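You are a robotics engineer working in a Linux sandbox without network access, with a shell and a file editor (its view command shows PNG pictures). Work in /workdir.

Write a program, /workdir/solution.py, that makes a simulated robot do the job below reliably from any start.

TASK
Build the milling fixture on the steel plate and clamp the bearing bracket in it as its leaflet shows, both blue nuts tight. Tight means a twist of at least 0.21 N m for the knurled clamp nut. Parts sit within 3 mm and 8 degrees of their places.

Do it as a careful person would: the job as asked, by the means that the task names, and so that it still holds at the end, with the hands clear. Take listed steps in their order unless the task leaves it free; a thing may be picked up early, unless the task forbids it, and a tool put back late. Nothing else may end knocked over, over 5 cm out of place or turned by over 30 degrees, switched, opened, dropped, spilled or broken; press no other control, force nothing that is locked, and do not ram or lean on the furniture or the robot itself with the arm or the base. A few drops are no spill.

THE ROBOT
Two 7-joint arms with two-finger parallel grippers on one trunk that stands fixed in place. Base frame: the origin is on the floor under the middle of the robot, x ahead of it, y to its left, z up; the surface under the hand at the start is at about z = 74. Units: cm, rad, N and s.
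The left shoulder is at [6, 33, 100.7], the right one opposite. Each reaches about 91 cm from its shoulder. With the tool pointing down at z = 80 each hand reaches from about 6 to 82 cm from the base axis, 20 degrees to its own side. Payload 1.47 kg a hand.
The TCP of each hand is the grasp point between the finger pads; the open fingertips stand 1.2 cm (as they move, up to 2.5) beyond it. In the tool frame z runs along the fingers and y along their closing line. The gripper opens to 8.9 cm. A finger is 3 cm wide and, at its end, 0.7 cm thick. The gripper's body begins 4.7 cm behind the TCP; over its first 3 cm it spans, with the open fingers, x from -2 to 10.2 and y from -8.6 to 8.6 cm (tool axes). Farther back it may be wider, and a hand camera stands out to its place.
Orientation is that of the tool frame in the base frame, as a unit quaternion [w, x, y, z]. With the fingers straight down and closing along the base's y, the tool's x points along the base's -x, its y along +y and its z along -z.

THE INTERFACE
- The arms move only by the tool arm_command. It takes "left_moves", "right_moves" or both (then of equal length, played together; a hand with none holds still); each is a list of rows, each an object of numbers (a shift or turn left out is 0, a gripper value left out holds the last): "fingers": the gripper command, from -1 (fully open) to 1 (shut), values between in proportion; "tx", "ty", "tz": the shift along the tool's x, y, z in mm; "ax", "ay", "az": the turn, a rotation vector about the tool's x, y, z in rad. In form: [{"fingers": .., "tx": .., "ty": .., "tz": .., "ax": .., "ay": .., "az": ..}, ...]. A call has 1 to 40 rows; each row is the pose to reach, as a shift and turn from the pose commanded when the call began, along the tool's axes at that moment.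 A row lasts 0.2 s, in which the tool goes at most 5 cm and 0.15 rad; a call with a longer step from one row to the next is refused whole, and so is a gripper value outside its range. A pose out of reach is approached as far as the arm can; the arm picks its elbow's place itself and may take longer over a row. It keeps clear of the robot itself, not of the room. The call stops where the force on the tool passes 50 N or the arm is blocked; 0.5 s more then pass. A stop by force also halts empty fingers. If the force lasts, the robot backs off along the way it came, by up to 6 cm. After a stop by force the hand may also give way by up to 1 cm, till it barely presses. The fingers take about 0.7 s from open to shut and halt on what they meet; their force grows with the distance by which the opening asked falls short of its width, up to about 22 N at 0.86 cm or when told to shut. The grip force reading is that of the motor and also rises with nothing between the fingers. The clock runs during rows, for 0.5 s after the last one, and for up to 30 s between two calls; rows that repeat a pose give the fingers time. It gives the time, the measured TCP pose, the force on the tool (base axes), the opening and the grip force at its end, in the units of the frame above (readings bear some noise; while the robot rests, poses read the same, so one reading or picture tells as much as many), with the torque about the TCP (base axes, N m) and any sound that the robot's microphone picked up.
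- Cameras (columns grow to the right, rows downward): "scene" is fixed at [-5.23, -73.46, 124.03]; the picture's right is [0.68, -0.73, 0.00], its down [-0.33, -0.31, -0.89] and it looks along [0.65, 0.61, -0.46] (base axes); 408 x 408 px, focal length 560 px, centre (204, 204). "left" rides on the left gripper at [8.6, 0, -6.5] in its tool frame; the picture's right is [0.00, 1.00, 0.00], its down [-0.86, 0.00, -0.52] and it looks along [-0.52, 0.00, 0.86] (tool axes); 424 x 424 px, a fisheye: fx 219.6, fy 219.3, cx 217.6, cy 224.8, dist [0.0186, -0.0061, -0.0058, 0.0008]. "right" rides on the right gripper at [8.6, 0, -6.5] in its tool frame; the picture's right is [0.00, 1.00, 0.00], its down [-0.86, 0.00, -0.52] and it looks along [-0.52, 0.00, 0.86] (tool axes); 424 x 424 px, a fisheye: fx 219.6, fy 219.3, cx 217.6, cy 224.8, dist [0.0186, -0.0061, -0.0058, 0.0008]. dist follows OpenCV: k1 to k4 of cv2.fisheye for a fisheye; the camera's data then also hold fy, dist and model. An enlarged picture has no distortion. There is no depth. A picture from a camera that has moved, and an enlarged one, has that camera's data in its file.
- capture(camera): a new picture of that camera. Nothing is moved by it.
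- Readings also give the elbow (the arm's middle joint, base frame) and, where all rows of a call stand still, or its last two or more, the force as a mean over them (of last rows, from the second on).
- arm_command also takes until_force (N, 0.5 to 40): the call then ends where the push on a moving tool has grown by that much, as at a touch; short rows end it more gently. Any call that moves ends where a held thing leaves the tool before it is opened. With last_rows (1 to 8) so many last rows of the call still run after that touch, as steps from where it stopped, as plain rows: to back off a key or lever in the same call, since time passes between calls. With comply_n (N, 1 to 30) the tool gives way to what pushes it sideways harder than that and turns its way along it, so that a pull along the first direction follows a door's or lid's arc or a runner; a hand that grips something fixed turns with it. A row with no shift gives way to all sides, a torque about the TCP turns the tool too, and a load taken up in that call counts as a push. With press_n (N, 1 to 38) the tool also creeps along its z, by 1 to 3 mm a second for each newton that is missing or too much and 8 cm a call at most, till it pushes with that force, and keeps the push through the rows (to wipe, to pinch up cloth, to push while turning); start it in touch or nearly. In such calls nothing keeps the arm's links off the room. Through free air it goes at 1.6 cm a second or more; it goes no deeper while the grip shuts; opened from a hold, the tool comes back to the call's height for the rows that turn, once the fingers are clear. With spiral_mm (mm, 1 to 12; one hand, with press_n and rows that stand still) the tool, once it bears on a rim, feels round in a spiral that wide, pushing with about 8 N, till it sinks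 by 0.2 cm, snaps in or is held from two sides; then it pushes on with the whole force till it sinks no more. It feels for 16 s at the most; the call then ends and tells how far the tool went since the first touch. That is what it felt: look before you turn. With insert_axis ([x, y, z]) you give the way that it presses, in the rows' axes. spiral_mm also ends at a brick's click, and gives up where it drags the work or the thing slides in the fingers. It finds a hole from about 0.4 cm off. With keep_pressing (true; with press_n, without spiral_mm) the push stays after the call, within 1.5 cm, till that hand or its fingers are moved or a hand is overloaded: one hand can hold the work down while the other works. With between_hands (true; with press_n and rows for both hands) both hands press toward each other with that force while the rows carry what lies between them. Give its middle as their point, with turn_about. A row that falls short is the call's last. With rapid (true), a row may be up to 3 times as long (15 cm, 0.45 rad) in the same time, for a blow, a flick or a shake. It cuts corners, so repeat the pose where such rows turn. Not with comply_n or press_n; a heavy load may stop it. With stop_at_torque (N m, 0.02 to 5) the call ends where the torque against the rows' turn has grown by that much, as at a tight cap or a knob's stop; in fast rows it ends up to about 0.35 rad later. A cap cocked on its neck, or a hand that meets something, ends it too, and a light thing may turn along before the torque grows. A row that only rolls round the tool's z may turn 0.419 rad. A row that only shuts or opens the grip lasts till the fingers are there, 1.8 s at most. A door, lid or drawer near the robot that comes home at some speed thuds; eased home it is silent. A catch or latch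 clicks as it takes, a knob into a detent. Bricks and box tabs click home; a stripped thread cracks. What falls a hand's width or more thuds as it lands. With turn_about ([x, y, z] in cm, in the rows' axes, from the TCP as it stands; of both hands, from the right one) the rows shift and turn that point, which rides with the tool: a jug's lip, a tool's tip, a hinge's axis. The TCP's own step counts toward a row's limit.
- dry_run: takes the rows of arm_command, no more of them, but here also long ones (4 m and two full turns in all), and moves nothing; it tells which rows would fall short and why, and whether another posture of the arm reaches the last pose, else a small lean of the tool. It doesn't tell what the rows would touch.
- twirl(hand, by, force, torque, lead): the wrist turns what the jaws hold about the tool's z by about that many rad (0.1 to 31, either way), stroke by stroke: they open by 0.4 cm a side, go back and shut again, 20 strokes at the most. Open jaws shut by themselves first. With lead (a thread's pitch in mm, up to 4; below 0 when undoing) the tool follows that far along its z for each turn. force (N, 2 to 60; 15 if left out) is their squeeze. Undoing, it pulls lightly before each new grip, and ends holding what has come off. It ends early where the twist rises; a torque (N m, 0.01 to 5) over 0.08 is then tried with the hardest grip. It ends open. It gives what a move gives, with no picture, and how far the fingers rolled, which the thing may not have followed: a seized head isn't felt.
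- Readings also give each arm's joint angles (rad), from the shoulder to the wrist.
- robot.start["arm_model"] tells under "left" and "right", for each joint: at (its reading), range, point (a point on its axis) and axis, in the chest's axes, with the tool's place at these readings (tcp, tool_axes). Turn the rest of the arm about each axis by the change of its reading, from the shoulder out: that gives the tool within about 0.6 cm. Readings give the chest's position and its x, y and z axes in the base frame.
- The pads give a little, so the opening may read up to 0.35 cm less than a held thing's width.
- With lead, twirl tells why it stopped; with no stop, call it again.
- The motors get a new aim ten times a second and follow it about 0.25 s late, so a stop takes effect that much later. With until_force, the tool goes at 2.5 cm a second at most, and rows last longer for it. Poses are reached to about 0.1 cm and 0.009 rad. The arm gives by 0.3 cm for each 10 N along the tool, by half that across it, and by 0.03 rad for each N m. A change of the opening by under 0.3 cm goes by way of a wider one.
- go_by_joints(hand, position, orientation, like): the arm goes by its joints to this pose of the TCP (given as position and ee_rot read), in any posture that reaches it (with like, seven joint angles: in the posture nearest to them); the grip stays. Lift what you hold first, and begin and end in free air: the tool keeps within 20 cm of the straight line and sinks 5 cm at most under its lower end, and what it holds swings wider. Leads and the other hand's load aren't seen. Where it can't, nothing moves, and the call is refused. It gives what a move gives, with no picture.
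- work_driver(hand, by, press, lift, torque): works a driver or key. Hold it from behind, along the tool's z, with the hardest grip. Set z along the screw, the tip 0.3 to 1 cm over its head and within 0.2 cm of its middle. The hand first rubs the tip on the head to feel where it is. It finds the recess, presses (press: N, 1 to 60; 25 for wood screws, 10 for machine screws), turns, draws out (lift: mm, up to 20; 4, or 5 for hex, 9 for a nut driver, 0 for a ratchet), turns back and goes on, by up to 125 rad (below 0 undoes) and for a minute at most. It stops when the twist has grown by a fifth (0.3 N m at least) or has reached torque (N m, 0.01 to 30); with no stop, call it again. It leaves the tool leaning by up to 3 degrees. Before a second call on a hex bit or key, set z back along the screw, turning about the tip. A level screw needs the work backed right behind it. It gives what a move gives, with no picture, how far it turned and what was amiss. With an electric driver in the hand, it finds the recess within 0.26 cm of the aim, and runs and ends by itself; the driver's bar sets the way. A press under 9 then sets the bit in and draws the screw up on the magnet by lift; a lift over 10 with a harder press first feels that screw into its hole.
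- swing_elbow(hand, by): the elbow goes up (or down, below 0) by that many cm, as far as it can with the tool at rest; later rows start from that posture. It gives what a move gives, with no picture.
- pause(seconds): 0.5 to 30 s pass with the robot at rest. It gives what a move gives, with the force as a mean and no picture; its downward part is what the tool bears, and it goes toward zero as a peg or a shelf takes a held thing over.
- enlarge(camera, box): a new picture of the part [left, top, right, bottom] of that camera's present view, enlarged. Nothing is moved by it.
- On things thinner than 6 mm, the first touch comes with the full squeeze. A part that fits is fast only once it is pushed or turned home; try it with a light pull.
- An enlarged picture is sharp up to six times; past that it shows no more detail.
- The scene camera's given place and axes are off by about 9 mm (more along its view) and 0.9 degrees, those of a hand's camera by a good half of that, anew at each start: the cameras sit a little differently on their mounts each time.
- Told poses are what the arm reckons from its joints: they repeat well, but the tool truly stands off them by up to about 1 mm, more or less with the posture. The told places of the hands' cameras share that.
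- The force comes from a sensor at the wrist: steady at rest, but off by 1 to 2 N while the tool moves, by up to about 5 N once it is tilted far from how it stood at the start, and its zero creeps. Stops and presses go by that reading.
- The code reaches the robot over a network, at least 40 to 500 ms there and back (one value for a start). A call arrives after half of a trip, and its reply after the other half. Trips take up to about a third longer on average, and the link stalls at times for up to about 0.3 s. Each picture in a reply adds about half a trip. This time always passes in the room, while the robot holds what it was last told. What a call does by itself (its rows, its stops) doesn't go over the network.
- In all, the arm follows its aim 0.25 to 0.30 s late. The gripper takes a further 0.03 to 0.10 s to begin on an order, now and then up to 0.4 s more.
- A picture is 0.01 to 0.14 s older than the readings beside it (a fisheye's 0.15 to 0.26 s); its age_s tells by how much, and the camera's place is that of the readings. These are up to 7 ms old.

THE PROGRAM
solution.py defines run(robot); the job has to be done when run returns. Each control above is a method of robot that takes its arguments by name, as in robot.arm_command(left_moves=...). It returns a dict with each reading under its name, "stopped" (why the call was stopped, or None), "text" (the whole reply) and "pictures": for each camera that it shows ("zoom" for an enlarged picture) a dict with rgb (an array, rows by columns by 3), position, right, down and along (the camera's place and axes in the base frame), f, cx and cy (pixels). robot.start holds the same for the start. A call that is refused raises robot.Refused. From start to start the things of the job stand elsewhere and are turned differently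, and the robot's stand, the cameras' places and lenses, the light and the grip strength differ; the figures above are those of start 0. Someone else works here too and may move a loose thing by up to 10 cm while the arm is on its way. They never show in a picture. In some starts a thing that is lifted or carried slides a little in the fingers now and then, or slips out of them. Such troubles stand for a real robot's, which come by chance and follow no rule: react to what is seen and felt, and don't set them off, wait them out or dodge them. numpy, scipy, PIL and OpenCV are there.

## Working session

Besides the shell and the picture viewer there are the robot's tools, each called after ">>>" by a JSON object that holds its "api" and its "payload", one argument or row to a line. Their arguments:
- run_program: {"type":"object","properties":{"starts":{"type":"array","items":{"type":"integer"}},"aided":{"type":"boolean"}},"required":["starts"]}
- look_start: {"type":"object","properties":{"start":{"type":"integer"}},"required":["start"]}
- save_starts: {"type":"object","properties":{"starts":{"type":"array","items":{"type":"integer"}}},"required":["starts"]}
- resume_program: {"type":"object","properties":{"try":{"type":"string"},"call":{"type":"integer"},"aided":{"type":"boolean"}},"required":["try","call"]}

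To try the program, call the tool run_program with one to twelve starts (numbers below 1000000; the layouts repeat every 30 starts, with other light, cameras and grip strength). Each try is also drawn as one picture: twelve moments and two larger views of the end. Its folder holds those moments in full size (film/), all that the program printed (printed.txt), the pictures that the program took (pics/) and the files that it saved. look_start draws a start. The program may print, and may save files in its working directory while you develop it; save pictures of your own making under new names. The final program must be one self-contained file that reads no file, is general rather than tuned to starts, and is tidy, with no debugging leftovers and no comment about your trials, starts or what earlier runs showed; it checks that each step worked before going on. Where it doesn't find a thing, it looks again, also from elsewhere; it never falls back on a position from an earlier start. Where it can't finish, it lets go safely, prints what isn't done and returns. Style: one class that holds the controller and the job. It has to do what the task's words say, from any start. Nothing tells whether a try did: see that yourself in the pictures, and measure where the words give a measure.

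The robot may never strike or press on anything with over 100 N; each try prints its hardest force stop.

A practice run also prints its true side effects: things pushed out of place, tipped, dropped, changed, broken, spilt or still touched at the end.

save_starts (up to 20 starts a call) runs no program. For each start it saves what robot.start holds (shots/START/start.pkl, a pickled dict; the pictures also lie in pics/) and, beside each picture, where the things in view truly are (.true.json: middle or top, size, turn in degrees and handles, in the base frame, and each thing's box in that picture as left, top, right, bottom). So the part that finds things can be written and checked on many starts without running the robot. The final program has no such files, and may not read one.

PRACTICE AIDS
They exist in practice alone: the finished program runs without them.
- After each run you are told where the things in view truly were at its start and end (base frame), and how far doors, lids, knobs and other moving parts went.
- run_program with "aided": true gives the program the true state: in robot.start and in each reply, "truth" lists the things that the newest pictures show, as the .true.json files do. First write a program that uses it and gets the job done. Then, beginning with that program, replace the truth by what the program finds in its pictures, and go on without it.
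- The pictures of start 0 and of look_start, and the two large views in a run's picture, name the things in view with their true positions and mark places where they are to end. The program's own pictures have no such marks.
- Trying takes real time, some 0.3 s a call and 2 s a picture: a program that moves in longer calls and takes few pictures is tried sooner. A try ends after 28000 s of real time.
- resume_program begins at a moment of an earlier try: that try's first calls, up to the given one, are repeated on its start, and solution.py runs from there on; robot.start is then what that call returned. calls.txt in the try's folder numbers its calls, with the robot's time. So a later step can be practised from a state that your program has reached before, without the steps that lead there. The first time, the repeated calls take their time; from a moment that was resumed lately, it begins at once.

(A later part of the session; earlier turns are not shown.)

```bash
cd /workdir; cat dev/src/b_vision.py
```

```text
# ---------------------------------------------------------------- pictures

CHANCE, COLOUR_WEIGHT = 0.2, 0.3


def red_patches(rgb):
    """For each pixel, how deep it lies in a reddish patch, and how deep the middle of that patch lies."""
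    red, green, blue = np.moveaxis(rgb + 4, -1, 0)
    mask = np.uint8((red > 1.25 * green) & (blue > 0.78 * green))
    count, patch = cv2.connectedComponents(mask)
    depth = np.minimum(cv2.distanceTransform(mask, cv2.DIST_L2, 3), 999)
    deepest = np.zeros(count, np.float32)
    np.maximum.at(deepest, patch[::3, ::3], depth[::3, ::3])
    return np.dstack([depth, deepest[patch]])


def on_rag(patches, scale):
    """Whether these samples of the red patches are of the rag, which is wider than any part and may hide one."""
    return (patches[..., 0] > 0.08 * scale) & (patches[..., 1] > 1.4 * scale)


def make_view(picture, tool, width, mount, white):
    """A picture with its camera's pose and its field of edge directions, scaled by the picture's own noise."""
    rgb = picture["rgb"]
    smooth = cv2.GaussianBlur(rgb.astype(np.float32), (0, 0), 1.1)
    gx, gy = (cv2.Sobel(smooth, -1, *order, scale=1 / 8) for order in ((1, 0), (0, 1)))
    xx, yy, xy = ((a * b).sum(2) for a, b in ((gx, gx), (gy, gy), (gx, gy)))
    noise = np.float32(np.percentile((xx + yy)[::3, ::3], 35) + 0.03)
    u, _, vt = np.linalg.svd(np.array([picture["right"], picture["down"], picture["along"]]).T)
    told = frame(picture["position"], u @ vt)
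    balanced = smooth / np.float32(white)
    return Record(rgb=balanced, grain=np.dstack([xx - yy, 2 * xy]) / noise, patches=red_patches(balanced), told=told,
                  pose=told @ mount, f=picture["f"], centre=np.array([picture["cx"], picture["cy"]]) - 0.5,
                  tool=tool, width=width)


def to_pixels(view, points, camera=None):
    camera = view.pose if camera is None else camera
    local = (points - camera[:3, 3]) @ camera[:3, :3]
    return view.centre + view.f * local[..., :2] / np.maximum(local[..., 2:], 0.1)


def sample(image, pixels):
    return cv2.remap(image, pixels.astype(np.float32), None, cv2.INTER_LINEAR)


def overhead(view, middle, radius, size=480):
    """The view as if its camera looked straight down, cut to what lies within radius of a point."""
    pose = frame(view.pose[:3, 3], TOOL_DOWN)
    x, y, depth = apply(invert(pose), middle)
    f = size * depth / (2 * radius)
    centre = size / 2 - f * np.array([x, y]) / depth
    rays = np.dstack([*((np.mgrid[:size, :size][::-1] - centre[:, None, None] + 0.5) / f), np.ones((size, size))])
    pixels = to_pixels(view, apply(pose, 50 * rays)).astype(np.float32)
    picture = dict(rgb=cv2.remap(view.rgb, pixels, None, cv2.INTER_LINEAR, borderMode=cv2.BORDER_REFLECT), f=f, cx=centre[0],
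                   cy=centre[1], position=pose[:3, 3], right=pose[:3, 0], down=pose[:3, 1], along=pose[:3, 2])
    return make_view(picture, view.tool, view.width, np.eye(4), np.ones(3))


def colour_mask(view, colour):
    red, green, blue = np.moveaxis(view.rgb + 4, -1, 0)
    redness, blueness = np.log(red / green), np.log(blue / green)
    neutral = (redness > -0.13) & (redness < 0.13) & (blueness > -0.2) & (blueness < 0.22)
    dark = (green < 0.68 * np.median(green)) & (blueness > 0.01)
    yellow = blueness < np.interp(green, (200, 250), (-0.42, -0.12))
    return {"gold": yellow & (redness < 0.5), "red": redness > 0.5, "blue": blueness > 0.25,
            "black": neutral & dark, "steel": neutral & ~dark, "grey": neutral, "glare": neutral & (green > 225)}[colour]


def silhouette(view, pieces, grow=0):
    mask = np.zeros(view.rgb.shape[:2], np.uint8)
    for piece in pieces:
        cv2.fillConvexPoly(mask, cv2.convexHull(np.clip(to_pixels(view, piece), -9999, 9999).astype(np.int32)), 1)
    return cv2.dilate(mask, np.ones((2 * grow + 1,) * 2, np.uint8)) > 0


def behind_fingers(view, points):
    local = apply(invert(view.tool), np.vstack([points, view.pose[:3, 3]]))
    starts, rays = local[:-1, None], local[-1] - local[:-1, None] + 1e-9
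    boxes = np.sort(finger_boxes(view.width + 0.1)) + [[-0.15, 0.15], [0, 0], [-3, 0.15]]
    crossings = np.sort((boxes - starts[..., None]) / rays[..., None])
    return (np.maximum(crossings[..., 0].max(2), 0) < np.minimum(crossings[..., 1].min(2), 1)).any(1)


def outline(view, shape, pose):
    """The visible edge points of a shape, with their pixels and their normals in the picture."""
    edges = edges_facing(shape, apply(invert(pose), view.pose[:3, 3]))
    points = apply(pose, edges[:, :3])
    pixels = to_pixels(view, points)
    along = to_pixels(view, apply(pose, edges[:, :3] + 0.01 * edges[:, 3:])) - pixels
    length = np.linalg.norm(along, axis=1) + 1e-9
    keep = (pixels > 4).all(1) & (pixels < np.array(view.rgb.shape[1::-1]) - 5).all(1)
    keep &= (length > 0.3 * np.median(length)) & ~behind_fingers(view, points)
    return edges[keep, :3], pixels[keep], along[keep, ::-1] * [-1, 1] / length[keep, None]


def match(view, shape, pose, reach):
    """For each edge point of the shape, the likeliest edge of the picture within reach of it."""
    points, pixels, normals = outline(view, shape, pose)
    scale = view.f / apart(pose, view.pose)
    offset = weight = hidden = np.zeros(0, bool)
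    if len(points):
        hidden = on_rag(sample(view.patches, pixels[None])[0], scale)
        span = max(2.5, reach * scale)
        steps = np.arange(-int(span) - 1, int(span) + 2)
        grain = sample(view.grain, pixels[:, None] + steps[:, None] * normals[:, None])
        nx, ny = normals.T[..., None]
        edge = np.sqrt(np.maximum(grain[..., 0] * (nx * nx - ny * ny) + grain[..., 1] * 2 * nx * ny, 0))
        low, mid, high = edge[:, :-2], edge[:, 1:-1], edge[:, 2:]
        clear = mid ** 2 / (mid ** 2 + 16) * ((mid > low) & (mid >= high))
        best = np.argmax(clear * mid ** 0.25 * np.exp(-(steps[1:-1] / span) ** 2), 1)
        low, mid, high, weight = (a[np.arange(len(best)), best] for a in (low, mid, high, clear))
        offset = steps[best + 1] + np.clip(0.5 * (high - low) / np.maximum(2 * mid - low - high, 1e-6), -0.5, 0.5)
    return Record(view=view, points=points, found=pixels + offset[:, None] * normals, normals=normals,
                  weight=weight * ~hidden, offset=offset, scale=scale, hidden=hidden)


def misfit(matched, pose, camera=None):
    pixels = to_pixels(matched.view, apply(pose, matched.points), camera)
    return ((pixels - matched.found) * matched.normals).sum(1) / matched.scale


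def solve(residuals, start, weight, tolerance, spread):
    """One step of robust least squares, for unknowns that are expected within spread of zero."""
    errors = residuals(start)
    slope = np.array([(residuals(start + step) - errors) / 1e-4 for step in 1e-4 * np.eye(len(start))]).T
    prior = np.diag(1 / np.square(spread))
    step = np.zeros(len(start))
    for _ in range(3):
        trust = weight / (1 + ((errors + slope @ step) / tolerance) ** 2) ** 2 / (2 * tolerance) ** 2
        step = -np.linalg.solve(slope.T @ (trust[:, None] * slope) + prior, slope.T @ (trust * errors) + prior @ start)
    return start + step


def fit(views, shape, pose, spread, reaches=(0.25, 0.2, 0.12, 0.08, 0.05), axes=np.eye(3)):
    """The nearby pose that suits one or two views best. spread: the likely shifts along and turns about the axes.
    Two views may disagree by a small shift, as the arm knows its own place only so well."""
    pivot = frame(pose[:3, 3], axes)
    local = invert(pivot) @ pose
    sides = np.arange(len(views)) - (len(views) - 1) / 2

    def poses(values):
        return [frame(side * values[6:]) @ pivot @ nudge(values[:6]) @ local for side in sides]

    step = np.zeros(9)
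    for reach in reaches:
        found = [match(view, shape, seen, reach) for view, seen in zip(views, poses(step))]
        step = solve(lambda values: np.concatenate(list(map(misfit, found, poses(values)))), step,
                     np.concatenate([m.weight for m in found]), max(reach / 2, 1.2 / found[0].scale), [*spread, 0.03, 0.03, 0.03])
    return pivot @ nudge(step[:6]) @ local


def borne_out(views, shape, pose):
    """For each view, the normals of the edge points and, from 0 to 1, how well the picture bears each of them out."""
    found = [match(view, shape, pose if len(views) == 1 else fit([view], shape, pose, [0.05] * 3 + [1e-4] * 3, (0.12, 0.07)), 0.05)
             for view in views]
    return [(m.normals, m.weight * np.exp(-0.5 * (m.offset / max(1.2, 0.03 * m.scale)) ** 2) + CHANCE * m.hidden) for m in found]


def support(views, shape, pose):
    return np.concatenate([shown for _, shown in borne_out(views, shape, pose)] + [[0]])


def least_support(views, shape, pose):
    """The mean support of the edges that run in the worst direction, which a mere line in the picture does not give."""
    directions = ring((0, 0, 0), 1, 0.2)[:, :2].T
    tables = [(shown, (normals @ directions) ** 2) for normals, shown in borne_out(views, shape, pose)]
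    return np.mean([(shown @ shares / (shares.sum(0) + 1e-6)).min() for shown, shares in tables])


def painted(view, colour):
    """From 0 to 1, how much each pixel looks like a part of this colour."""
    shades = {"gold": {"glare": 1}, "steel": {"grey": 1}, "black": {"grey": 0.25}}.get(colour, {})
    return np.float32(np.max([share * colour_mask(view, shade) for shade, share in {colour: 1, **shades}.items()], 0))


def centre_surround(pieces, size, rim):
    """A kernel for the mean within pieces given in pixels, less the mean over a rim round them."""
    inside = np.zeros(size, np.uint8)
    for piece in pieces:
        cv2.fillConvexPoly(inside, cv2.convexHull(np.rint(piece).astype(np.int32)), 1)
    around = cv2.dilate(inside, np.ones((2 * rim + 1,) * 2, np.uint8)) - inside
    return np.float32(inside / max(inside.sum(), 1) - around / max(around.sum(), 1))


def contrast(views, kind, pose):
    """How much more of a part's colour shows within its silhouette than round it."""
    kernels = [centre_surround([to_pixels(view, apply(pose, piece)) for piece in kind.shape.pieces], view.rgb.shape[:2],
                               round(0.35 * view.f / apart(pose, view.pose))) for view in views]
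    return np.mean([(kernel * painted(view, kind.colour)).sum() for view, kernel in zip(views, kernels)])


def likely_poses(views, shape, middle, turns, shifts, count, detail, weigh=None, colour=None):
    """The best shift from the middle for each of the turns, best first, by correlating edge directions, and the colour
    if it is given. detail: pixels to a cm; weigh: gives for a turn how plausible each of the shifts is."""
    tables = []
    for view in views:
        shrink = min(1.0, detail * np.linalg.norm(middle - view.pose[:3, 3]) / view.f)
        field = view.grain / (np.linalg.norm(view.grain, axis=2, keepdims=True) + 16)
        if colour:
            field = np.dstack([field, painted(view, colour)])
        field = cv2.resize(cv2.GaussianBlur(field, (0, 0), 0.9 / shrink), None, fx=shrink, fy=shrink,
                           interpolation=cv2.INTER_AREA)
        cells = np.rint((to_pixels(view, middle + shifts) + 0.5) * shrink - 0.5).astype(int)
        tables.append((view, shrink, cv2.split(field), *np.clip(cells, 0, np.array(field.shape[1::-1]) - 1).T))
    ranked = []
    for axes in turns:
        score = np.zeros(len(shifts))
        for view, shrink, fields, columns, rows in tables:
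            _, pixels, normals = outline(view, shape, frame(middle, axes))
            cells = np.rint((pixels - to_pixels(view, middle)) * shrink).astype(int)
            rim = round(0.35 * detail) if colour else 0
            half = np.abs(cells).max(initial=1) + rim
            stamp = np.zeros((3, 2 * half + 1, 2 * half + 1), np.float32)
            stamp[:2, cells[:, 1] + half, cells[:, 0] + half] = normals[:, 0] ** 2 - normals[:, 1] ** 2, 2 * normals.prod(1)
            size = np.square(stamp).sum() + 1
            if colour:
                pieces = [(to_pixels(view, middle + piece @ axes.T) - to_pixels(view, middle)) * shrink for piece in shape.pieces]
                stamp[2] = COLOUR_WEIGHT * size * centre_surround([piece + half for piece in pieces], stamp.shape[1:], rim)
            agreement = sum(cv2.filter2D(field, -1, layer, borderType=cv2.BORDER_CONSTANT)
                            for field, layer in zip(fields, stamp))
            score += agreement[rows, columns] / np.sqrt(size)
        score *= weigh(axes) if weigh else 1
        ranked.append((score.max(), frame(middle + shifts[score.argmax()], axes)))
    return [pose for _, pose in sorted(ranked, key=lambda entry: -entry[0])[:count]]


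def best_supported(views, shape, poses):
    return max(poses, key=lambda pose: (support(views, shape, pose) - CHANCE).sum())


def locate(view, shape, pose, spread, axes=np.eye(3), turns=((0, 0, 0),)):
    """Like fit, for one view, but first tries all shifts within three spreads and all the turns about the axes."""
    shifts = lattice(*(spaced(-3 * side, 3 * side, 0.035) for side in spread[:2]), [0]) @ axes.T
    attitudes = [turn(*(axes @ angles)) @ pose[:3, :3] for angles in turns]
    guesses = likely_poses([view], shape, pose[:3, 3], attitudes, shifts, 3, detail=28)
    poses = [fit([view], shape, guess, spread, (0.1, 0.07, 0.05), axes) for guess in guesses]
    return best_supported([view], shape, poses + [fit([view], shape, pose, spread, axes=axes)])


def clarity(views, kind, pose):
    """From 0 to about 1, how well edges and colour show a part of this kind here; 0 where the colour is wrong."""
    pieces = [apply(pose, piece) for piece in kind.shape.pieces]
    coloured = [painted(view, kind.colour)[silhouette(view, pieces)] for view in views]
    if np.concatenate(coloured + [[0]]).mean() < 0.12:
        return 0.0
    return support(views, kind.shape, pose).mean() + COLOUR_WEIGHT * np.clip(contrast(views, kind, pose) - 0.25, 0, 0.4)


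def plate_in(view, plate, window, headings=(0,)):
    """The plate's pose by one view of a camera that is not yet calibrated, and how well the view supports it."""
    shifts = lattice(*[spaced(-window, window, 0.2)] * 2, [0])
    turns = [turn(z=heading) @ plate[:3, :3] for heading in headings]
    guesses = [likely_poses([view], PLATE, plate[:3, 3] + rise * UP, turns, shifts, 1, detail=5)[0]
               for rise in spaced(-1.6, 1.6, 0.8)]
    poses = [fit([view], PLATE, guess, [2, 2, 2, 0.03, 0.03, 0.1], (0.8, 0.6, 0.5, 0.3, 0.15, 0.08, 0.05)) for guess in guesses]
    pose = best_supported([view], PLATE, poses)
    return pose, support([view], PLATE, pose).mean()


def calibrate(views, plate):
    """From views of the plate by one hand: the plate's pose, and how that hand's camera truly sits."""
    seen = [(view, *plate_in(view, plate, 3.0)) for view in views]
    found = [match(view, PLATE, pose, 0.05) for view, pose, shown in seen if shown > 0.6]
    if len(found) < 3:
        raise RuntimeError("the plate did not show well enough")

    def poses(values):
        return plate @ frame(values[6:9], turn(z=values[9])), nudge(values[:6])

    def residuals(values):
        pose, mount = poses(values)
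        return np.concatenate([misfit(m, pose, m.view.told @ mount) for m in found])

    weight = np.concatenate([m.weight * (np.abs(m.offset) < 1.5) for m in found])
    values = np.zeros(10)
    for tolerance in (3, 0.5, 0.2, 0.2):
        values = solve(residuals, values, 10 * weight * tolerance ** 2, tolerance, [0.5] * 3 + [0.012] * 3 + [2, 2, 0.02, 0.1])
    return poses(values)


# ---------------------------------------------------------------- maps of the bench, in the plate's frame

CELL, MAP_CORNER, MAP_SHAPE = 0.15, np.array([-60.0, -39.0]), (500, 800)
BARE_TABLE = np.full(MAP_SHAPE, TABLE, np.float32)
MARGINS = [(0.15, 0.1), (0.45, 0.2), (0.75, 0.4), (1.5, 1.0)]
TALLEST_LOOSE = 2.4


def disc(radius):
    size = 2 * round(radius) + 1
    return cv2.getStructuringElement(cv2.MORPH_ELLIPSE, (size, size))


def map_points(height, stride):
    rows, columns = np.mgrid[:MAP_SHAPE[0]:stride, :MAP_SHAPE[1]:stride]
    return np.dstack([MAP_CORNER[0] + CELL * columns, MAP_CORNER[1] + CELL * rows, np.full(rows.shape, height)])


def map_cells(points):
    cells = np.clip(np.rint((points[..., :2] - MAP_CORNER) / CELL).astype(int), 0, np.array(MAP_SHAPE[::-1]) - 1)
    return cells[..., 1], cells[..., 0]


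def with_pieces(heights, pieces):
    heights = heights.copy()
    for piece in pieces:
        mask = np.zeros(MAP_SHAPE, np.uint8)
        cv2.fillConvexPoly(mask, cv2.convexHull(np.int32(map_cells(piece)[::-1]).T.copy()), 1)
        heights[(mask > 0) & (heights < piece[:, 2].max())] = piece[:, 2].max()
    return heights


def with_margins(heights):
    """The map grown sideways and upward by each of the margins. The last one also clears parts not yet seen."""
    layers = np.array([cv2.dilate(heights, disc(side / CELL)) + above for side, above in MARGINS])
    layers[-1] = np.maximum(layers[-1], TALLEST_LOOSE + 0.6)
    return layers


def collides(layers, tools, points, levels):
    """For each tool pose in the plate's frame, whether any of its points is under the map of that point's level."""
    hits = [np.zeros(0, bool)]
    for first in range(0, len(tools), 400):
        some = tools[first:first + 400]
        moved = points @ some[:, :3, :3].transpose(0, 2, 1) + some[:, None, :3, 3]
        hits.append((moved[..., 2] < layers[(levels, *map_cells(moved))]).any(1))
    return np.concatenate(hits)


def hidden_share(heights, points, eyes):
    """For each eye, the share of the points that the heights hide from it."""
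    rays = points[:, None] + (eyes[:, None, None] - points[:, None]) * spaced(0.02, 0.6, 0.02)[:, None]
    return (rays[..., 2] < heights[map_cells(rays)]).any(2).mean(1)


def backdrop(views, plate):
    """The heights of the leaflet and the rag behind the board, rising from where the views show their front edges."""
    points = map_points(TABLE, 1)
    heights = BARE_TABLE
    pixels = [to_pixels(view, apply(plate, points)) for view in views]
    unseen = ~np.any([sample(np.ones(view.rgb.shape[:2], np.uint8), at) for view, at in zip(views, pixels)], 0)
    for colour, gap, slope, tallest in (("grey", 2.5, 2.4, 27), ("red", 0, 1.5, 3.2)):
        seen = np.any([sample(np.uint8(colour_mask(view, colour)), at) for view, at in zip(views, pixels)], 0)
        seen = np.uint8((seen | unseen) & (points[..., 1] > 11) & (np.abs(points[..., 0]) < TABLE_SIDE - 4))
        seen = cv2.morphologyEx(cv2.morphologyEx(seen, cv2.MORPH_CLOSE, disc(2)), cv2.MORPH_OPEN, disc(1.6 / CELL)) & ~unseen
        depth = CELL * np.cumsum(cv2.morphologyEx(np.maximum.accumulate(seen), cv2.MORPH_CLOSE, disc(gap / CELL)), 0)
        heights = np.maximum(heights, TABLE + np.minimum(slope * depth, tallest))
    return heights.astype(np.float32)


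def telltale(view, plate, kind, known, thorough):
    """For each pixel, how much it looks like a part of this kind that is none of the known pieces.
    Steel on the plate or the rack shows only by its contrast, which a thorough search heeds."""
    def covered(pieces, grow=3):
        return silhouette(view, [apply(plate, piece) for piece in pieces], grow)

    mask = np.float32(colour_mask(view, kind.colour))
    pale = [PLATE.pieces[0], RACK_BLOCK]
    if kind.colour == "gold":
        mask += 0.45 * colour_mask(view, "glare") * ~covered(pale)
    if kind.colour == "steel":
        grey = view.rgb[..., 1] + 4
        stark = np.abs(np.log(grey / cv2.medianBlur(np.uint8(grey.clip(0, 255)), 45))) > 0.3
        tops = cv2.erode(np.uint8(covered([block[block[:, 2] > BOARD] for block in pale], 0)), disc(4))
        mask = np.where(covered(pale), np.float32(0.8 * thorough) * stark * tops * ~covered(HOLES + UPRIGHTS), mask)
        mask[covered([LETTERING], 0)] *= 0.3
    fingers = [apply(view.tool, lattice(*box)) for box in finger_boxes(view.width)]
    return mask * ~(silhouette(view, known, 3) | silhouette(view, fingers, 20) | covered([LABEL_BLOCK]))


def sightings(views, plate, kind, known, open_ground, thorough):
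    """Places in the plate's frame, likeliest first, where the views show a patch of this kind's colour and size."""
    stride = 2
    points = map_points(-0.6, stride)
    inner, outer = (disc((kind.radius + extra) / CELL / stride).astype(np.float32) for extra in (0, 1.2))
    score, density = np.zeros((2, *points.shape[:2]), np.float32)
    for view in views:
        mask = telltale(view, plate, kind, known, thorough)
        pixels = to_pixels(view, apply(plate, points))
        eye = apply(invert(plate), view.pose[:3, 3])
        below = eye + (points - eye) * (TABLE - eye[2]) / (points[..., 2:] - eye[2])
        on_table = (below[..., 1] > TABLE_FRONT) & (np.abs(below[..., 0]) < TABLE_SIDE) & open_ground[::stride, ::stride]
        seen = sample(cv2.blur(mask, (3, 3)), pixels) * on_table * (CELL * stride) ** 2 / kind.area
        within, around = (cv2.filter2D(seen, -1, kernel, borderType=cv2.BORDER_CONSTANT) for kernel in (inner, outer))
        central = 1 - 0.3 * np.minimum(np.linalg.norm(pixels / mask.shape[::-1] - 0.5, axis=2), 1)
        alone = np.minimum(within, 1) * within / (2 * around - within + 0.01) * central
        better = alone > score
        score[better] = alone[better]
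        density[better] = cv2.GaussianBlur(seen, (0, 0), 0.5 * kind.radius / CELL / stride)[better]
    found = []
    while score.max() > 0.2 and len(found) < 12:
        distance = np.linalg.norm(points - points.reshape(-1, 3)[score.argmax()], axis=2)
        weight = (density * score)[distance < 0.8 * kind.radius] ** 4
        found.append(np.average(points[distance < 0.8 * kind.radius], 0, weight + 1e-30))
        score[distance < kind.radius + 0.8] = 0
    return found
```

```bash
cd /workdir; sed -n 1,470p dev/src/c_robot.py
```

```text
# ---------------------------------------------------------------- the controller and the job

ROW_KEYS = ("tx", "ty", "tz", "ax", "ay", "az")
SEARCH_ORDER = ("clamp nut", "heel post", "rest pad", "clamping strap", "bearing bracket", "thick washer", "locating pin")
SURVEY = [(x, y) for i, x in enumerate((32, 16, 0, -16, -32)) for y in (-16, 6)[::(-1) ** i]]
SIDE_VIEWS = [(3, -5.5, 11), (3, 5.5, 11)]
SURE, FOUND, STILL_THERE = 0.5, 0.37, 0.3
TIGHT, TIGHTEN_TO = 0.21, 0.32
THREAD_PITCH, THREAD_LENGTH, NUT_SEAT = 0.125, 0.78, PLATE_TOP + NUT_HEIGHT
TROUBLES = (RuntimeError, ValueError, cv2.error)


class FixtureBuilder:
    """Drives the robot through the job. A step that does not work out raises RuntimeError and is tried afresh."""

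    def __init__(self, robot):
        self.robot = robot
        self.readings = dict(robot.start)
        self.kit = make_kit()
        self.hand = "right"
        self.commanded = {hand: course_of(self.tool(hand), 0) for hand in SHOULDERS}
        self.mount = {hand: np.eye(4) for hand in SHOULDERS}
        self.white = {hand: np.ones(3) for hand in SHOULDERS}
        self.plate = frame((65, 0, PLATE_TOP), turn(z=-np.pi / 2))  # straight ahead, until find_plate has seen it
        self.bench = with_pieces(BARE_TABLE, [BOARD_BLOCK, RACK_BLOCK, PLATE.pieces[0]])
        self.floor = with_pieces(cv2.erode(self.bench, disc(2)), PEGS)
        self.floor[with_pieces(BARE_TABLE, HOLES) > TABLE] = BOARD
        self.backdrop = np.float32(TABLE + np.clip(2.4 * (map_points(0, 1)[..., 1] - 11.5), 0, 27))
        self.parts = []
        self.held = None
        self.last_seen = {}
        self.barred = []
        self.awkward = []

    # ------------------------------------------------------------ moving

    def tool(self, hand=None):
        w, x, y, z = self.readings[(hand or self.hand) + "_ee_rot"]
        return frame(self.readings[(hand or self.hand) + "_position"], Rotation.from_quat([x, y, z, w]).as_matrix())

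    def reading(self, name):
        return self.readings[f"{self.hand}_{name}"]

    def rows(self, courses):
        """The courses as rows of the arm's commands, with turns that run on smoothly past half a turn."""
        rows, last = [], np.zeros(3)
        for course in courses:
            step = invert(tool_pose(self.commanded[self.hand])) @ tool_pose(course)
            short = Rotation.from_matrix(step[:3, :3]).as_rotvec()
            long = short * (1 - 2 * np.pi / (np.linalg.norm(short) + 1e-9))
            last = short if np.linalg.norm(short - last) <= np.linalg.norm(long - last) else long
            rows.append(dict(zip(ROW_KEYS, np.r_[10 * step[:3, 3], last].tolist())))
        return rows

    def command(self, control, aim, **arguments):
        """Calls a control, keeps track of the course that the hand was last told, and tells whether it got to its aim."""
        try:
            self.readings.update(control(**arguments))
        except self.robot.Refused as refusal:
            raise RuntimeError(f"a move was refused: {refusal}") from refusal
        measured = course_of(self.tool(), (self.commanded[self.hand][3] + aim[3]) / 2)
        usual = np.repeat([0.12, 0.012], 3)
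        arrived = not self.readings["stopped"] and (np.abs(measured - aim) < 6 * usual).all()
        self.commanded[self.hand] = aim + 0.25 * np.clip(measured - aim, -usual, usual) if arrived else measured
        if self.held and self.reading("gripper_width") < 0.4:
            part, self.held = self.held, None
            self.lose(part, self.tool() @ part.grip)
            self.set_fingers(part.width + FINGER_PLAY)
            raise RuntimeError(f"the {part.kind.name} slipped out of the fingers")
        return arrived

    def play(self, courses, **options):
        """Runs the hand through the courses, one to a row. Tells whether it arrived."""
        for first in range(0, len(courses), 40):
            some = courses[first:first + 40]
            if not self.command(self.robot.arm_command, some[-1], **{self.hand + "_moves": self.rows(some)}, **options):
                return False
        return True

    def glide(self, tool, pace=2.0, **options):
        """Goes straight to a nearby tool pose by pace cm a row."""
        start = self.commanded[self.hand]
        end = course_of(tool, start[3])
        return self.play(subdivide([start, end, end], pace, 0.1), **options)

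    def set_fingers(self, width):
        row = {"fingers": float(np.clip(1 - 2 * width / FULL_OPENING, -1, 1))}
        self.command(self.robot.arm_command, self.commanded[self.hand], **{self.hand + "_moves": [row]})

    def reaches(self, waypoints):
        reply = self.robot.dry_run(**{self.hand + "_moves": self.rows(subdivide(waypoints, 30, 0.8)[:40])})
        return not reply.get(self.hand + " hand would fall short")

    def bearing(self, point):
        return np.arctan2(*(point - SHOULDERS[self.hand])[1::-1])

    def course_to(self, tool):
        return course_of(tool, self.bearing(tool[:3, 3]))

    def route(self, end):
        """Waypoints to a course: up, across where nothing stands in the way and the arm reaches, and down."""
        start = self.commanded[self.hand]
        points = np.vstack(hand_points(self.reading("gripper_width")))
        if self.held:
            points = np.vstack([points, apply(self.held.grip, self.held.kind.skin)])
        layers = self.obstacles(self.held)

        def blocked(tools):
            return collides(layers, invert(self.plate) @ tools, points, 3)

        def moved(course, height, inward=0):
            return np.r_[course[:2] - turn(z=self.bearing(course[:3]))[:2, 0] * inward, max(course[2], height), course[3:]]

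        rises = spaced(0, 25, 0.25)
        tops = [moved(course, course[2] + rises[blocked(np.array([raised(tool_pose(course), rise) for rise in rises])).argmin()])
                for course in (start, end)]
        for inward, lift in product((0, 4, 9, 15), (0, 1, 2, 3.5, 5, 8, 12, 17, 23)):
            across = [tops[0], *(moved(top, min(tops[0][2], tops[1][2]) + lift, inward) for top in tops), tops[1]]
            tools = np.array([tool_pose(course) for course in subdivide(across, 1.5, 0.1)])
            if np.isfinite(arm_strain(self.hand, tools, swing_limit=np.pi, slack=0.6)).all() and not blocked(tools).any():
                return [start, *across, end]
        return None

    def go(self, tool, onward=()):
        """Goes to a tool pose if the arm can get there and then to each onward pose. Else gives the pose that fails."""
        end = self.course_to(tool)
        waypoints = self.route(end)
        later = [self.course_to(pose) for pose in onward]
        if waypoints is None or not self.reaches(waypoints + later):
            passed = sum(self.reaches(waypoints + later[:count]) for count in range(1, len(later))) if waypoints else 0
            return onward[passed] if onward else tool
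        steps = subdivide(waypoints[:2], 2.5, 0.14) + subdivide(waypoints[1:-1], 4.5, 0.14)
        if not self.play(steps + subdivide([waypoints[-2], end, end], 2.5, 0.14)):
            raise RuntimeError("the hand was stopped on its way")
        for _ in range(2):
            if apart(self.tool(), tool) > 0.15:
                self.play([end] * 2)
                self.commanded[self.hand] = course_of(self.tool(), end[3])
        return None

    def travel(self, tool, hand, onward=()):
        """Takes a hand to a tool pose, with the other one out of the way. A pose that it cannot reach is barred."""
        wrist_flipped = abs(self.reading("joint angles")[4]) > 2.2
        if hand != self.hand or wrist_flipped and not self.held:
            self.park()
            self.hand = hand
        failed = self.go(tool, onward)
        if failed is not None and not self.held:
            self.park()
            failed = self.go(tool, onward)
        if failed is not None:
            self.barred.append((hand, failed))
        return failed is None

    def unwind(self):
        """Takes the hand to its parking place by the joints, into the posture that leaves them the most room."""
        parked = PARKED[self.hand]
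        x, y, z, w = Rotation.from_matrix(tool_pose(parked)[:3, :3]).as_quat().tolist()
        self.commanded[self.hand] = parked
        try:
            self.command(self.robot.go_by_joints, parked, hand=self.hand, position=parked[:3].tolist(),
                         orientation=[w, x, y, z], like=ELBOW_UP)
        except RuntimeError:
            self.commanded[self.hand] = self.course_to(self.tool())

    def parked(self):
        return apart(self.tool(), tool_pose(PARKED[self.hand])) < 2

    def park(self):
        if not self.parked():
            with suppress(RuntimeError):
                self.go(tool_pose(PARKED[self.hand]))
        for rise, inward in () if self.parked() else ((4, 0), (8, 12)):
            self.glide(frame(turn(z=self.bearing(self.tool()[:3, 3])) @ [-inward, 0, rise]) @ self.tool())
        if not self.parked() or np.abs(self.reading("joint angles"))[[2, 4]].max() > 0.6:
            self.unwind()
        if not self.parked():
            raise RuntimeError("the hand found no way back")

    # ------------------------------------------------------------ what stands where

    def pieces(self, parts):
        return [apply(part.pose, piece) for part in parts for piece in part.kind.shape.pieces]

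    def heights_of(self, parts, ground=BARE_TABLE):
        return with_pieces(ground, [apply(invert(self.plate), piece) for piece in self.pieces(parts)])

    def obstacles(self, without=None):
        ground = with_pieces(np.maximum(self.bench, self.backdrop), [NEXT_BENCH, *UPRIGHTS])
        return with_margins(self.heights_of((part for part in self.parts if part is not without), ground))

    def roofs(self):
        """The placed parts that a dropped one may come to lie on or under."""
        return [part for part in self.parts if part.placed and not part.kind.round]

    def hidden(self, points, tools, without=None):
        """For each tool pose, the share of the points that placed parts hide from the hand's camera."""
        heights = self.heights_of(part for part in self.parts if part.placed and part is not without)
        return hidden_share(heights, apply(invert(self.plate), points), (invert(self.plate) @ tools @ CAMERA)[:, :3, 3])

    def effort(self, hand, tools):
        cost = arm_strain(hand, tools)
        for barred_hand, barred in self.barred:
            if barred_hand == hand:
                alike = np.einsum("nij,ij->n", tools[:, :3, :3], barred[:3, :3]) > 1 + 2 * np.cos(0.3)
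                cost[alike & (np.linalg.norm(tools[:, :3, 3] - barred[:3, 3], axis=1) < 3)] = np.inf
        return cost

    def clearance_cost(self, layers, tools, width):
        """Nothing where the hand has room to hold and let go this width, more where it is tight, infinite if too tight."""
        tools = invert(self.plate) @ tools
        cost = np.zeros(len(tools))
        hands = map(hand_points, (width + FINGER_PLAY, width))
        for (fingers, body), (extra, penalty) in product(hands, ((0, np.inf), (1, 0.4))):
            levels = np.repeat([extra, 1 + extra], [len(fingers), len(body)])
            still = np.flatnonzero(np.isfinite(cost))
            cost[still[collides(layers, tools[still], np.vstack([fingers, body]), levels)]] += penalty
        return cost

    def heights_over_floor(self, kind, axes, middles):
        """How high each point of a part's skin would be over the bench, for each of these places of its middle."""
        points = apply(invert(self.plate), middles[..., None, :] + kind.skin @ axes.T)
        return points[..., 2] - self.floor[map_cells(points)]

    def loose(self, kind):
        return [part for part in self.parts if part.kind is kind and not part.placed]

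    def missing(self, kind):
        return len(kind.places) - sum(part.kind is kind for part in self.parts)

    def wanting(self, kind):
        return self.missing(kind) or any(part.shown < SURE for part in self.loose(kind))

    def forget(self, part):
        self.parts = [other for other in self.parts if other is not part]

    def lose(self, part, pose):
        self.forget(part)
        self.last_seen[part.kind.name] = pose[:3, 3]

    def set_aside(self, part):
        """Forgets a part, and has searches try all other spots before this one."""
        self.forget(part)
        self.awkward.append(part.pose[:3, 3])

    # ------------------------------------------------------------ looking

    def look(self, point, radius):
        """An enlarged picture of what lies within radius of a point, by the working hand's camera."""
        lens = self.robot.start["pictures"][self.hand]
        x, y, z = apply(invert(self.tool() @ CAMERA @ self.mount[self.hand]), point)
        off_axis = np.hypot(x, y) + 1e-9
        middle = np.array([lens["cx"], lens["cy"]]) + lens["f"] * np.arctan2(off_axis, z) * np.array([x, y]) / off_axis
        half = max(35, lens["f"] * np.arctan(radius / np.hypot(off_axis, z)))
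        box = np.clip(np.r_[middle - half, middle + half], 0, lens["rgb"].shape[0]).astype(int).tolist()
        picture = self.robot.enlarge(camera=self.hand, box=box)["pictures"]["zoom"]
        return make_view(picture, self.tool(), self.reading("gripper_width"), self.mount[self.hand], self.white[self.hand])

    def view_from(self, point, offset, pitch, radius, hand=None, heading=None, swing=0.0, wanted=None):
        """Looks at a point with the tool as nearly as it can at this pitch and with the point at this offset from it,
        and so that no placed part hides the wanted points."""
        layers = self.obstacles()
        options = lattice(np.arange(0, 1.01, 0.1), (1, 1.25, 1.5), (0, -0.3, 0.3, -0.7, 0.7, -1.3, 1.3))
        wish = np.abs(options - [pitch, 1, 0]) @ [3, 3, 1.5]
        choices = []
        for side in [hand] if hand else SHOULDERS:
            ahead = np.arctan2(*(point - SHOULDERS[side])[1::-1]) + swing if heading is None else heading
            tools = np.array([tool_pose([*point, ahead + aside, tilt, 0]) @ frame(-scale * np.array(offset))
                              for tilt, scale, aside in options])
            costs = wish + self.effort(side, tools) + 0.8 * (side != self.hand) + 0.05 * abs(point[1] - SHOULDERS[side][1])
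            if wanted is not None:
                costs += 10 * self.hidden(wanted, tools)
            costs[collides(layers, invert(self.plate) @ tools, np.vstack(hand_points(FULL_OPENING)), 3)] = np.inf
            choices += [(cost, side, tool) for cost, tool in zip(costs, tools) if np.isfinite(cost)]
        for _, side, tool in sorted(choices, key=lambda choice: choice[0])[:30]:
            if np.isfinite(self.effort(side, tool[None])[0]) and self.travel(tool, side):
                return self.look(point, radius)
        raise RuntimeError("no hand can get a view of that place")

    def find_plate(self):
        for x, y in ((48, -12), (52, -22), (52, 0)):
            end = np.array([x, y, 104, 0, 0.3, 0])
            self.play(subdivide([self.commanded[self.hand], end, end], 4.5, 0.14))
            middle = np.array([x + 18, y + 8, PLATE_TOP])
            view = overhead(self.look(middle, 32), middle, 36)
            pose, shown = plate_in(view, frame(middle, self.plate[:3, :3]), 24, np.radians(np.arange(-21, 22, 3)))
            if shown > 0.6:
                self.plate = frame((*pose[:2, 3], PLATE_TOP), turn(z=np.arctan2(pose[1, 0], pose[0, 0])))
                return
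        raise RuntimeError("the plate was not found")

    def calibrate_camera(self, hand):
        views = [self.view_from(self.plate[:3, 3], offset, pitch, 13, hand, swing=swing) for offset, pitch, swing in (
            ((1, 0, 14), 0.1, 0.7), ((0, 0, 18), 0.3, 0), ((2, 0, 13), 0.8, 0), ((1, 0, 14), 0.1, -0.7))]
        self.plate, self.mount[hand] = calibrate(views, self.plate)
        steel = apply(self.plate, lattice(range(-11, 12, 2), (-3, 3), [0]))[None]
        colours = np.vstack([sample(view.rgb, to_pixels(view, steel))[0] for view in views]) + 1
        self.white[hand] = self.white[hand] * np.median(colours / colours[:, 1:2], 0)

    def plate_as_seen(self):
        """The plate's pose by the camera where it is now, which takes out the arm's own errors."""
        view = self.look(self.plate[:3, 3], 15)
        guesses = (self.plate, plate_in(view, self.plate, 1.5)[0])
        starts = [frame((*guess[:2, 3], PLATE_TOP), self.plate[:3, :3]) for guess in guesses]
        return best_supported([view], PLATE, [
            fit([view], PLATE, start, [0.2, 0.2, 0.1, 0.004, 0.004, 0.008], (0.4, 0.3, 0.2, 0.12, 0.08)) for start in starts])

    def survey(self, spots):
        """Views from above of spots given in the plate's frame."""
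        return [self.view_from(apply(self.plate, (x, y, BOARD)), (0, 0, 22), 0.3, 14.5, heading=0) for x, y in spots]

    def take_stock(self, views, kinds, patience, thorough=False, doubting=False):
        """Takes a close look at what the views hint at, till no part of these kinds is missing or unsure.
        When doubting, also at what was taken for a loose part of another kind."""
        open_ground = cv2.dilate(self.backdrop, disc(2)) <= TABLE
        for kind in sorted(kinds, key=lambda kind: SEARCH_ORDER.index(kind.name)):
            bearers = [] if kind.colour == "steel" else [roof.kind.name for roof in self.roofs()]
            known = self.pieces(part for part in self.parts if part.kind is kind
                                or (part.placed or not doubting) and part.kind.name not in bearers)
            spots = sightings(views, self.plate, kind, known, open_ground, thorough)[:self.missing(kind) + patience]
            for point in sorted((apply(self.plate, spot) for spot in spots), key=self.was_awkward):
                if self.wanting(kind):
                    self.identify(kind, self.over_bench(point))

    def was_awkward(self, point):
        return any(np.linalg.norm((point - other)[:2]) < 2.5 for other in self.awkward)

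    def over_bench(self, point):
        return np.r_[point[:2], PLATE_TOP + self.bench[map_cells(apply(invert(self.plate), point))] + 1]

    def identify(self, kind, point):
        """Looks at a spot from two sides, and notes the part if one of this kind lies there."""
        for _ in range(2):
            radius, wanted = kind.radius + 2, ring(point, 0.8, 0.3)[:, :3]
            views = [self.view_from(point, SIDE_VIEWS[0], 0, radius, wanted=wanted)]
            views.append(self.view_from(point, SIDE_VIEWS[1], self.commanded[self.hand][4], radius, self.hand, wanted=wanted))
            pose = self.recognise(views, kind, point)
            shown = clarity(views, kind, pose)
            if shown < STILL_THERE or np.linalg.norm(pose[:3, 3] - point) < 1.4:
                break
            point = pose[:3, 3]
        if shown > FOUND and least_support(views, kind.shape, pose) > 0.2:
            self.note(Record(kind=kind, pose=pose, shown=shown, placed=False, twist=0.0))

    def note(self, found):
        """Adds a part to those known, unless one that shows better is in the same spot or its kind is complete."""
        def within(a, b):
            return b.kind.shape.inside(apply(invert(b.pose) @ a.pose, 0.5 * a.kind.skin)).mean()

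        rivals = [part for part in self.parts if apart(found.pose, part.pose) < (0.8 if part.placed else 1.3)
                  or within(found, part) > 0.25 or not part.placed and within(part, found) > 0.15]
        if all(found.shown > rival.shown and not rival.placed for rival in rivals):
            self.parts.append(found)
            for rival in rivals:
                self.lose(rival, rival.pose)
            if self.missing(found.kind) < 0:
                self.forget(min(self.loose(found.kind), key=lambda part: part.shown))

    def recognise(self, views, kind, point):
        """The pose near a point in which a part of this kind best explains the views. Away from the placed parts,
        on which it may lie, it rather rests on the bench than floats."""
        on_fixture = any(np.linalg.norm((part.pose[:3, 3] - point)[:2]) < part.kind.radius + kind.radius
                         for part in self.parts if part.placed)

        def plausible(gap):
            return np.interp(gap, (-0.45, -0.25, 0.3, 0.5), (0, 1, 1, 0.9 if on_fixture else 0.65))

        def guess(middle):
            def weigh(axes):
                return plausible(self.heights_over_floor(kind, axes, middle + level).min(1)[:, None] + rises).ravel()

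            colour = kind.colour if kind.round or kind.colour == "black" else None
            rough = likely_poses(views, kind.shape, middle, turns, shifts, 6, detail, weigh, colour)
            flipped = [(pose @ flip)[:3, :3] for pose, flip in product(rough, [np.eye(4), *kind.flips])]
            return likely_poses(views, kind.shape, middle, flipped, shifts, 14, detail, weigh, colour)

        def gaps(pose):
            return self.heights_over_floor(kind, pose[:3, :3], pose[:3, 3])

        def merit(pose):
            evidence = support(views, kind.shape, pose) - CHANCE + COLOUR_WEIGHT * contrast(views, kind, pose)
            return evidence.sum() * plausible(gaps(pose).min())

        detail = min(14, 36 / kind.radius)
        reach = 1.2 + kind.radius / 3
        level, rises = lattice(*[spaced(-reach, reach, 1.4 / detail)] * 2, [0]), spaced(-2.4, 3.4, 0.2)
        shifts = (level[:, None] + rises[:, None] * UP).reshape(-1, 3)
        turns = [self.plate[:3, :3] @ axes for axes in kind.turns]
        guesses = guess(point) + (guess(point + 2 * UP) if on_fixture and point[2] < PLATE_TOP + 2 else [])
        poses = [fit(views, kind.shape, start, [0.4] * 3 + [0.15] * 3, np.array([3.5, 2.8, 1.7, 1.1, 0.7]) * first)
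                 for start, first in product(guesses, (1 / detail, 0.5 / detail))]
        pose = max(poses, key=merit)
        if abs(pose[2, 2]) > np.cos(0.6):
            axes = turn(z=np.arctan2(pose[1, 0], pose[0, 0])) @ (np.eye(3) if pose[2, 2] > 0 else TOOL_DOWN)
            flat = fit(views, kind.shape, frame(pose[:3, 3], axes), [0.3, 0.3, 0.3, 1e-4, 1e-4, 0.05], (0.15, 0.08, 0.05))
            if support(views, kind.shape, flat).mean() > 0.88 * support(views, kind.shape, pose).mean():
                pose = flat
        gap = gaps(pose)
        on_one_level = np.ptp(gap - apply(pose, kind.skin)[:, 2]) < 0.01
        return raised(pose, -gap.min()) if on_one_level and abs(gap.min()) < 0.35 else pose

    def search(self, kind, place):
        """Looks for a part of a kind: round where one was last, round the place that it was meant for, then all over."""
        point = self.last_seen.pop(kind.name, None)
        if point is not None:
            x, y, _ = apply(invert(self.plate), point)
            spots = [(x + dx, np.clip(y + dy, -18, 7)) for dx, dy in ((-5, -5), (5, 1))]
            self.take_stock(self.survey(spots), [kind], patience=2, thorough=True)
            for spot in (self.over_bench(point), *apply(self.plate, place[:3, 3] + lattice((0, 2.7, -2.7), [0], [0]))):
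                if self.wanting(kind):
                    self.identify(kind, spot)
        for doubting, (dx, dy) in enumerate(((7, 5), (-5, -3))):
            if not self.loose(kind):
                self.take_stock(self.survey([(x + dx, y + dy) for x, y in SURVEY]), [kind], 7, True, doubting)

    # ------------------------------------------------------------ planning

    def over_stroke(self, costs, stroke):
        """For costs of evenly spaced spins, the worst within a clockwise stroke from each."""
        steps = round(stroke * costs.shape[-1] / (2 * np.pi))
        return np.max([np.roll(costs, step, -1) for step in range(steps + 1)], 0)

    def grasp_costs(self, hand, kind, pose, layers, stroke=0.0):
        """For a part at this pose, the cost of each grasp of its kind and the tool pose that has it."""
        grasps = kind.grasps
        tools = pose @ kind.alike[None] @ grasps.tools[:, None]
        costs = self.effort(hand, tools.reshape(-1, 4, 4)).reshape(tools.shape[:2])
        costs += 3 * tools[..., 2, 1] ** 2 + 20 * np.abs(kind.alike[:, 2, 1])
        for width in np.unique(grasps.widths):
            open_to = np.isfinite(costs) & (grasps.widths == width)[:, None]
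            costs[open_to] += self.clearance_cost(layers, tools[open_to], width)
        costs = self.over_stroke(costs, stroke)
        return Record(costs=costs.min(1), tools=tools[np.arange(len(costs)), costs.argmin(1)])

    def grasp_tables(self, part, pose, layers, stroke=0.0):
        return {hand: self.grasp_costs(hand, part.kind, pose, layers, stroke) for hand in SHOULDERS}

    def link(self, part, source, target):
        """The cheapest hand and grasp that suit two poses of a part."""
        grasps = part.kind.grasps
        totals = {hand: source[hand].costs + target[hand].costs + grasps.costs + 0.2 * (hand != self.hand)
                  for hand in SHOULDERS}
        hand = min(totals, key=lambda side: totals[side].min())
        best = totals[hand].argmin()
        return Record(cost=totals[hand][best], part=part, hand=hand, grasp=grasps.tools[best], width=grasps.widths[best],
                      tool=source[hand].tools[best], target=target[hand].tools[best], rest=None)

    def resting_poses(self, part):
        """Where a part can be set down on the board to be taken afresh: upright; on its side, if it stays so;
        tilted, if it is squat enough to fall upright from there; and as it lies now, if that is elsewhere."""
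        kind = part.kind
        free = np.uint8(self.obstacles(part)[0] < BOARD + 0.2) * np.uint8(self.bench == BOARD)
        spots = lattice(range(-16, 17, 2), (-11, -13, -15), [0])
        room = CELL * cv2.distanceTransform(free, cv2.DIST_L2, 5)[map_cells(spots)]
        spot = spots[np.argmax(np.minimum(room, kind.radius + 3) - 0.03 * np.abs(apply(self.plate, spots)[:, 1]))]
        headings = [turn(z=heading) for heading in np.radians(np.arange(0, 360, 45))]
        now = invert(self.plate) @ part.pose
        _, y, z = kind.points.T
        side = z[y < y.min() + 0.05]
        families = (headings[:1 if kind.round else 8],
                    [axes @ turn(x=np.pi / 2) for axes in headings if side.min() < 0 < side.max()],
                    [axes @ turn(x=tilt) for axes in headings for tilt in (0.6, -0.6) if z.max() < 0.7 * kind.radius],
                    [axes @ now[:3, :3] for axes in headings if np.linalg.norm((now[:3, 3] - spot)[:2]) > 4])
        return [[self.plate @ frame(spot + UP * (BOARD - (kind.points @ axes[2]).min()), axes) for axes in attitudes]
                for attitudes in families]

    def plan_for(self, part, goal):
        """The first move of a part toward its goal: straight there if that is easy, else to a resting place.
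        Where the fingers cannot get low enough to lay it down, it is let go from a little above."""
        layers = self.obstacles(part)
```

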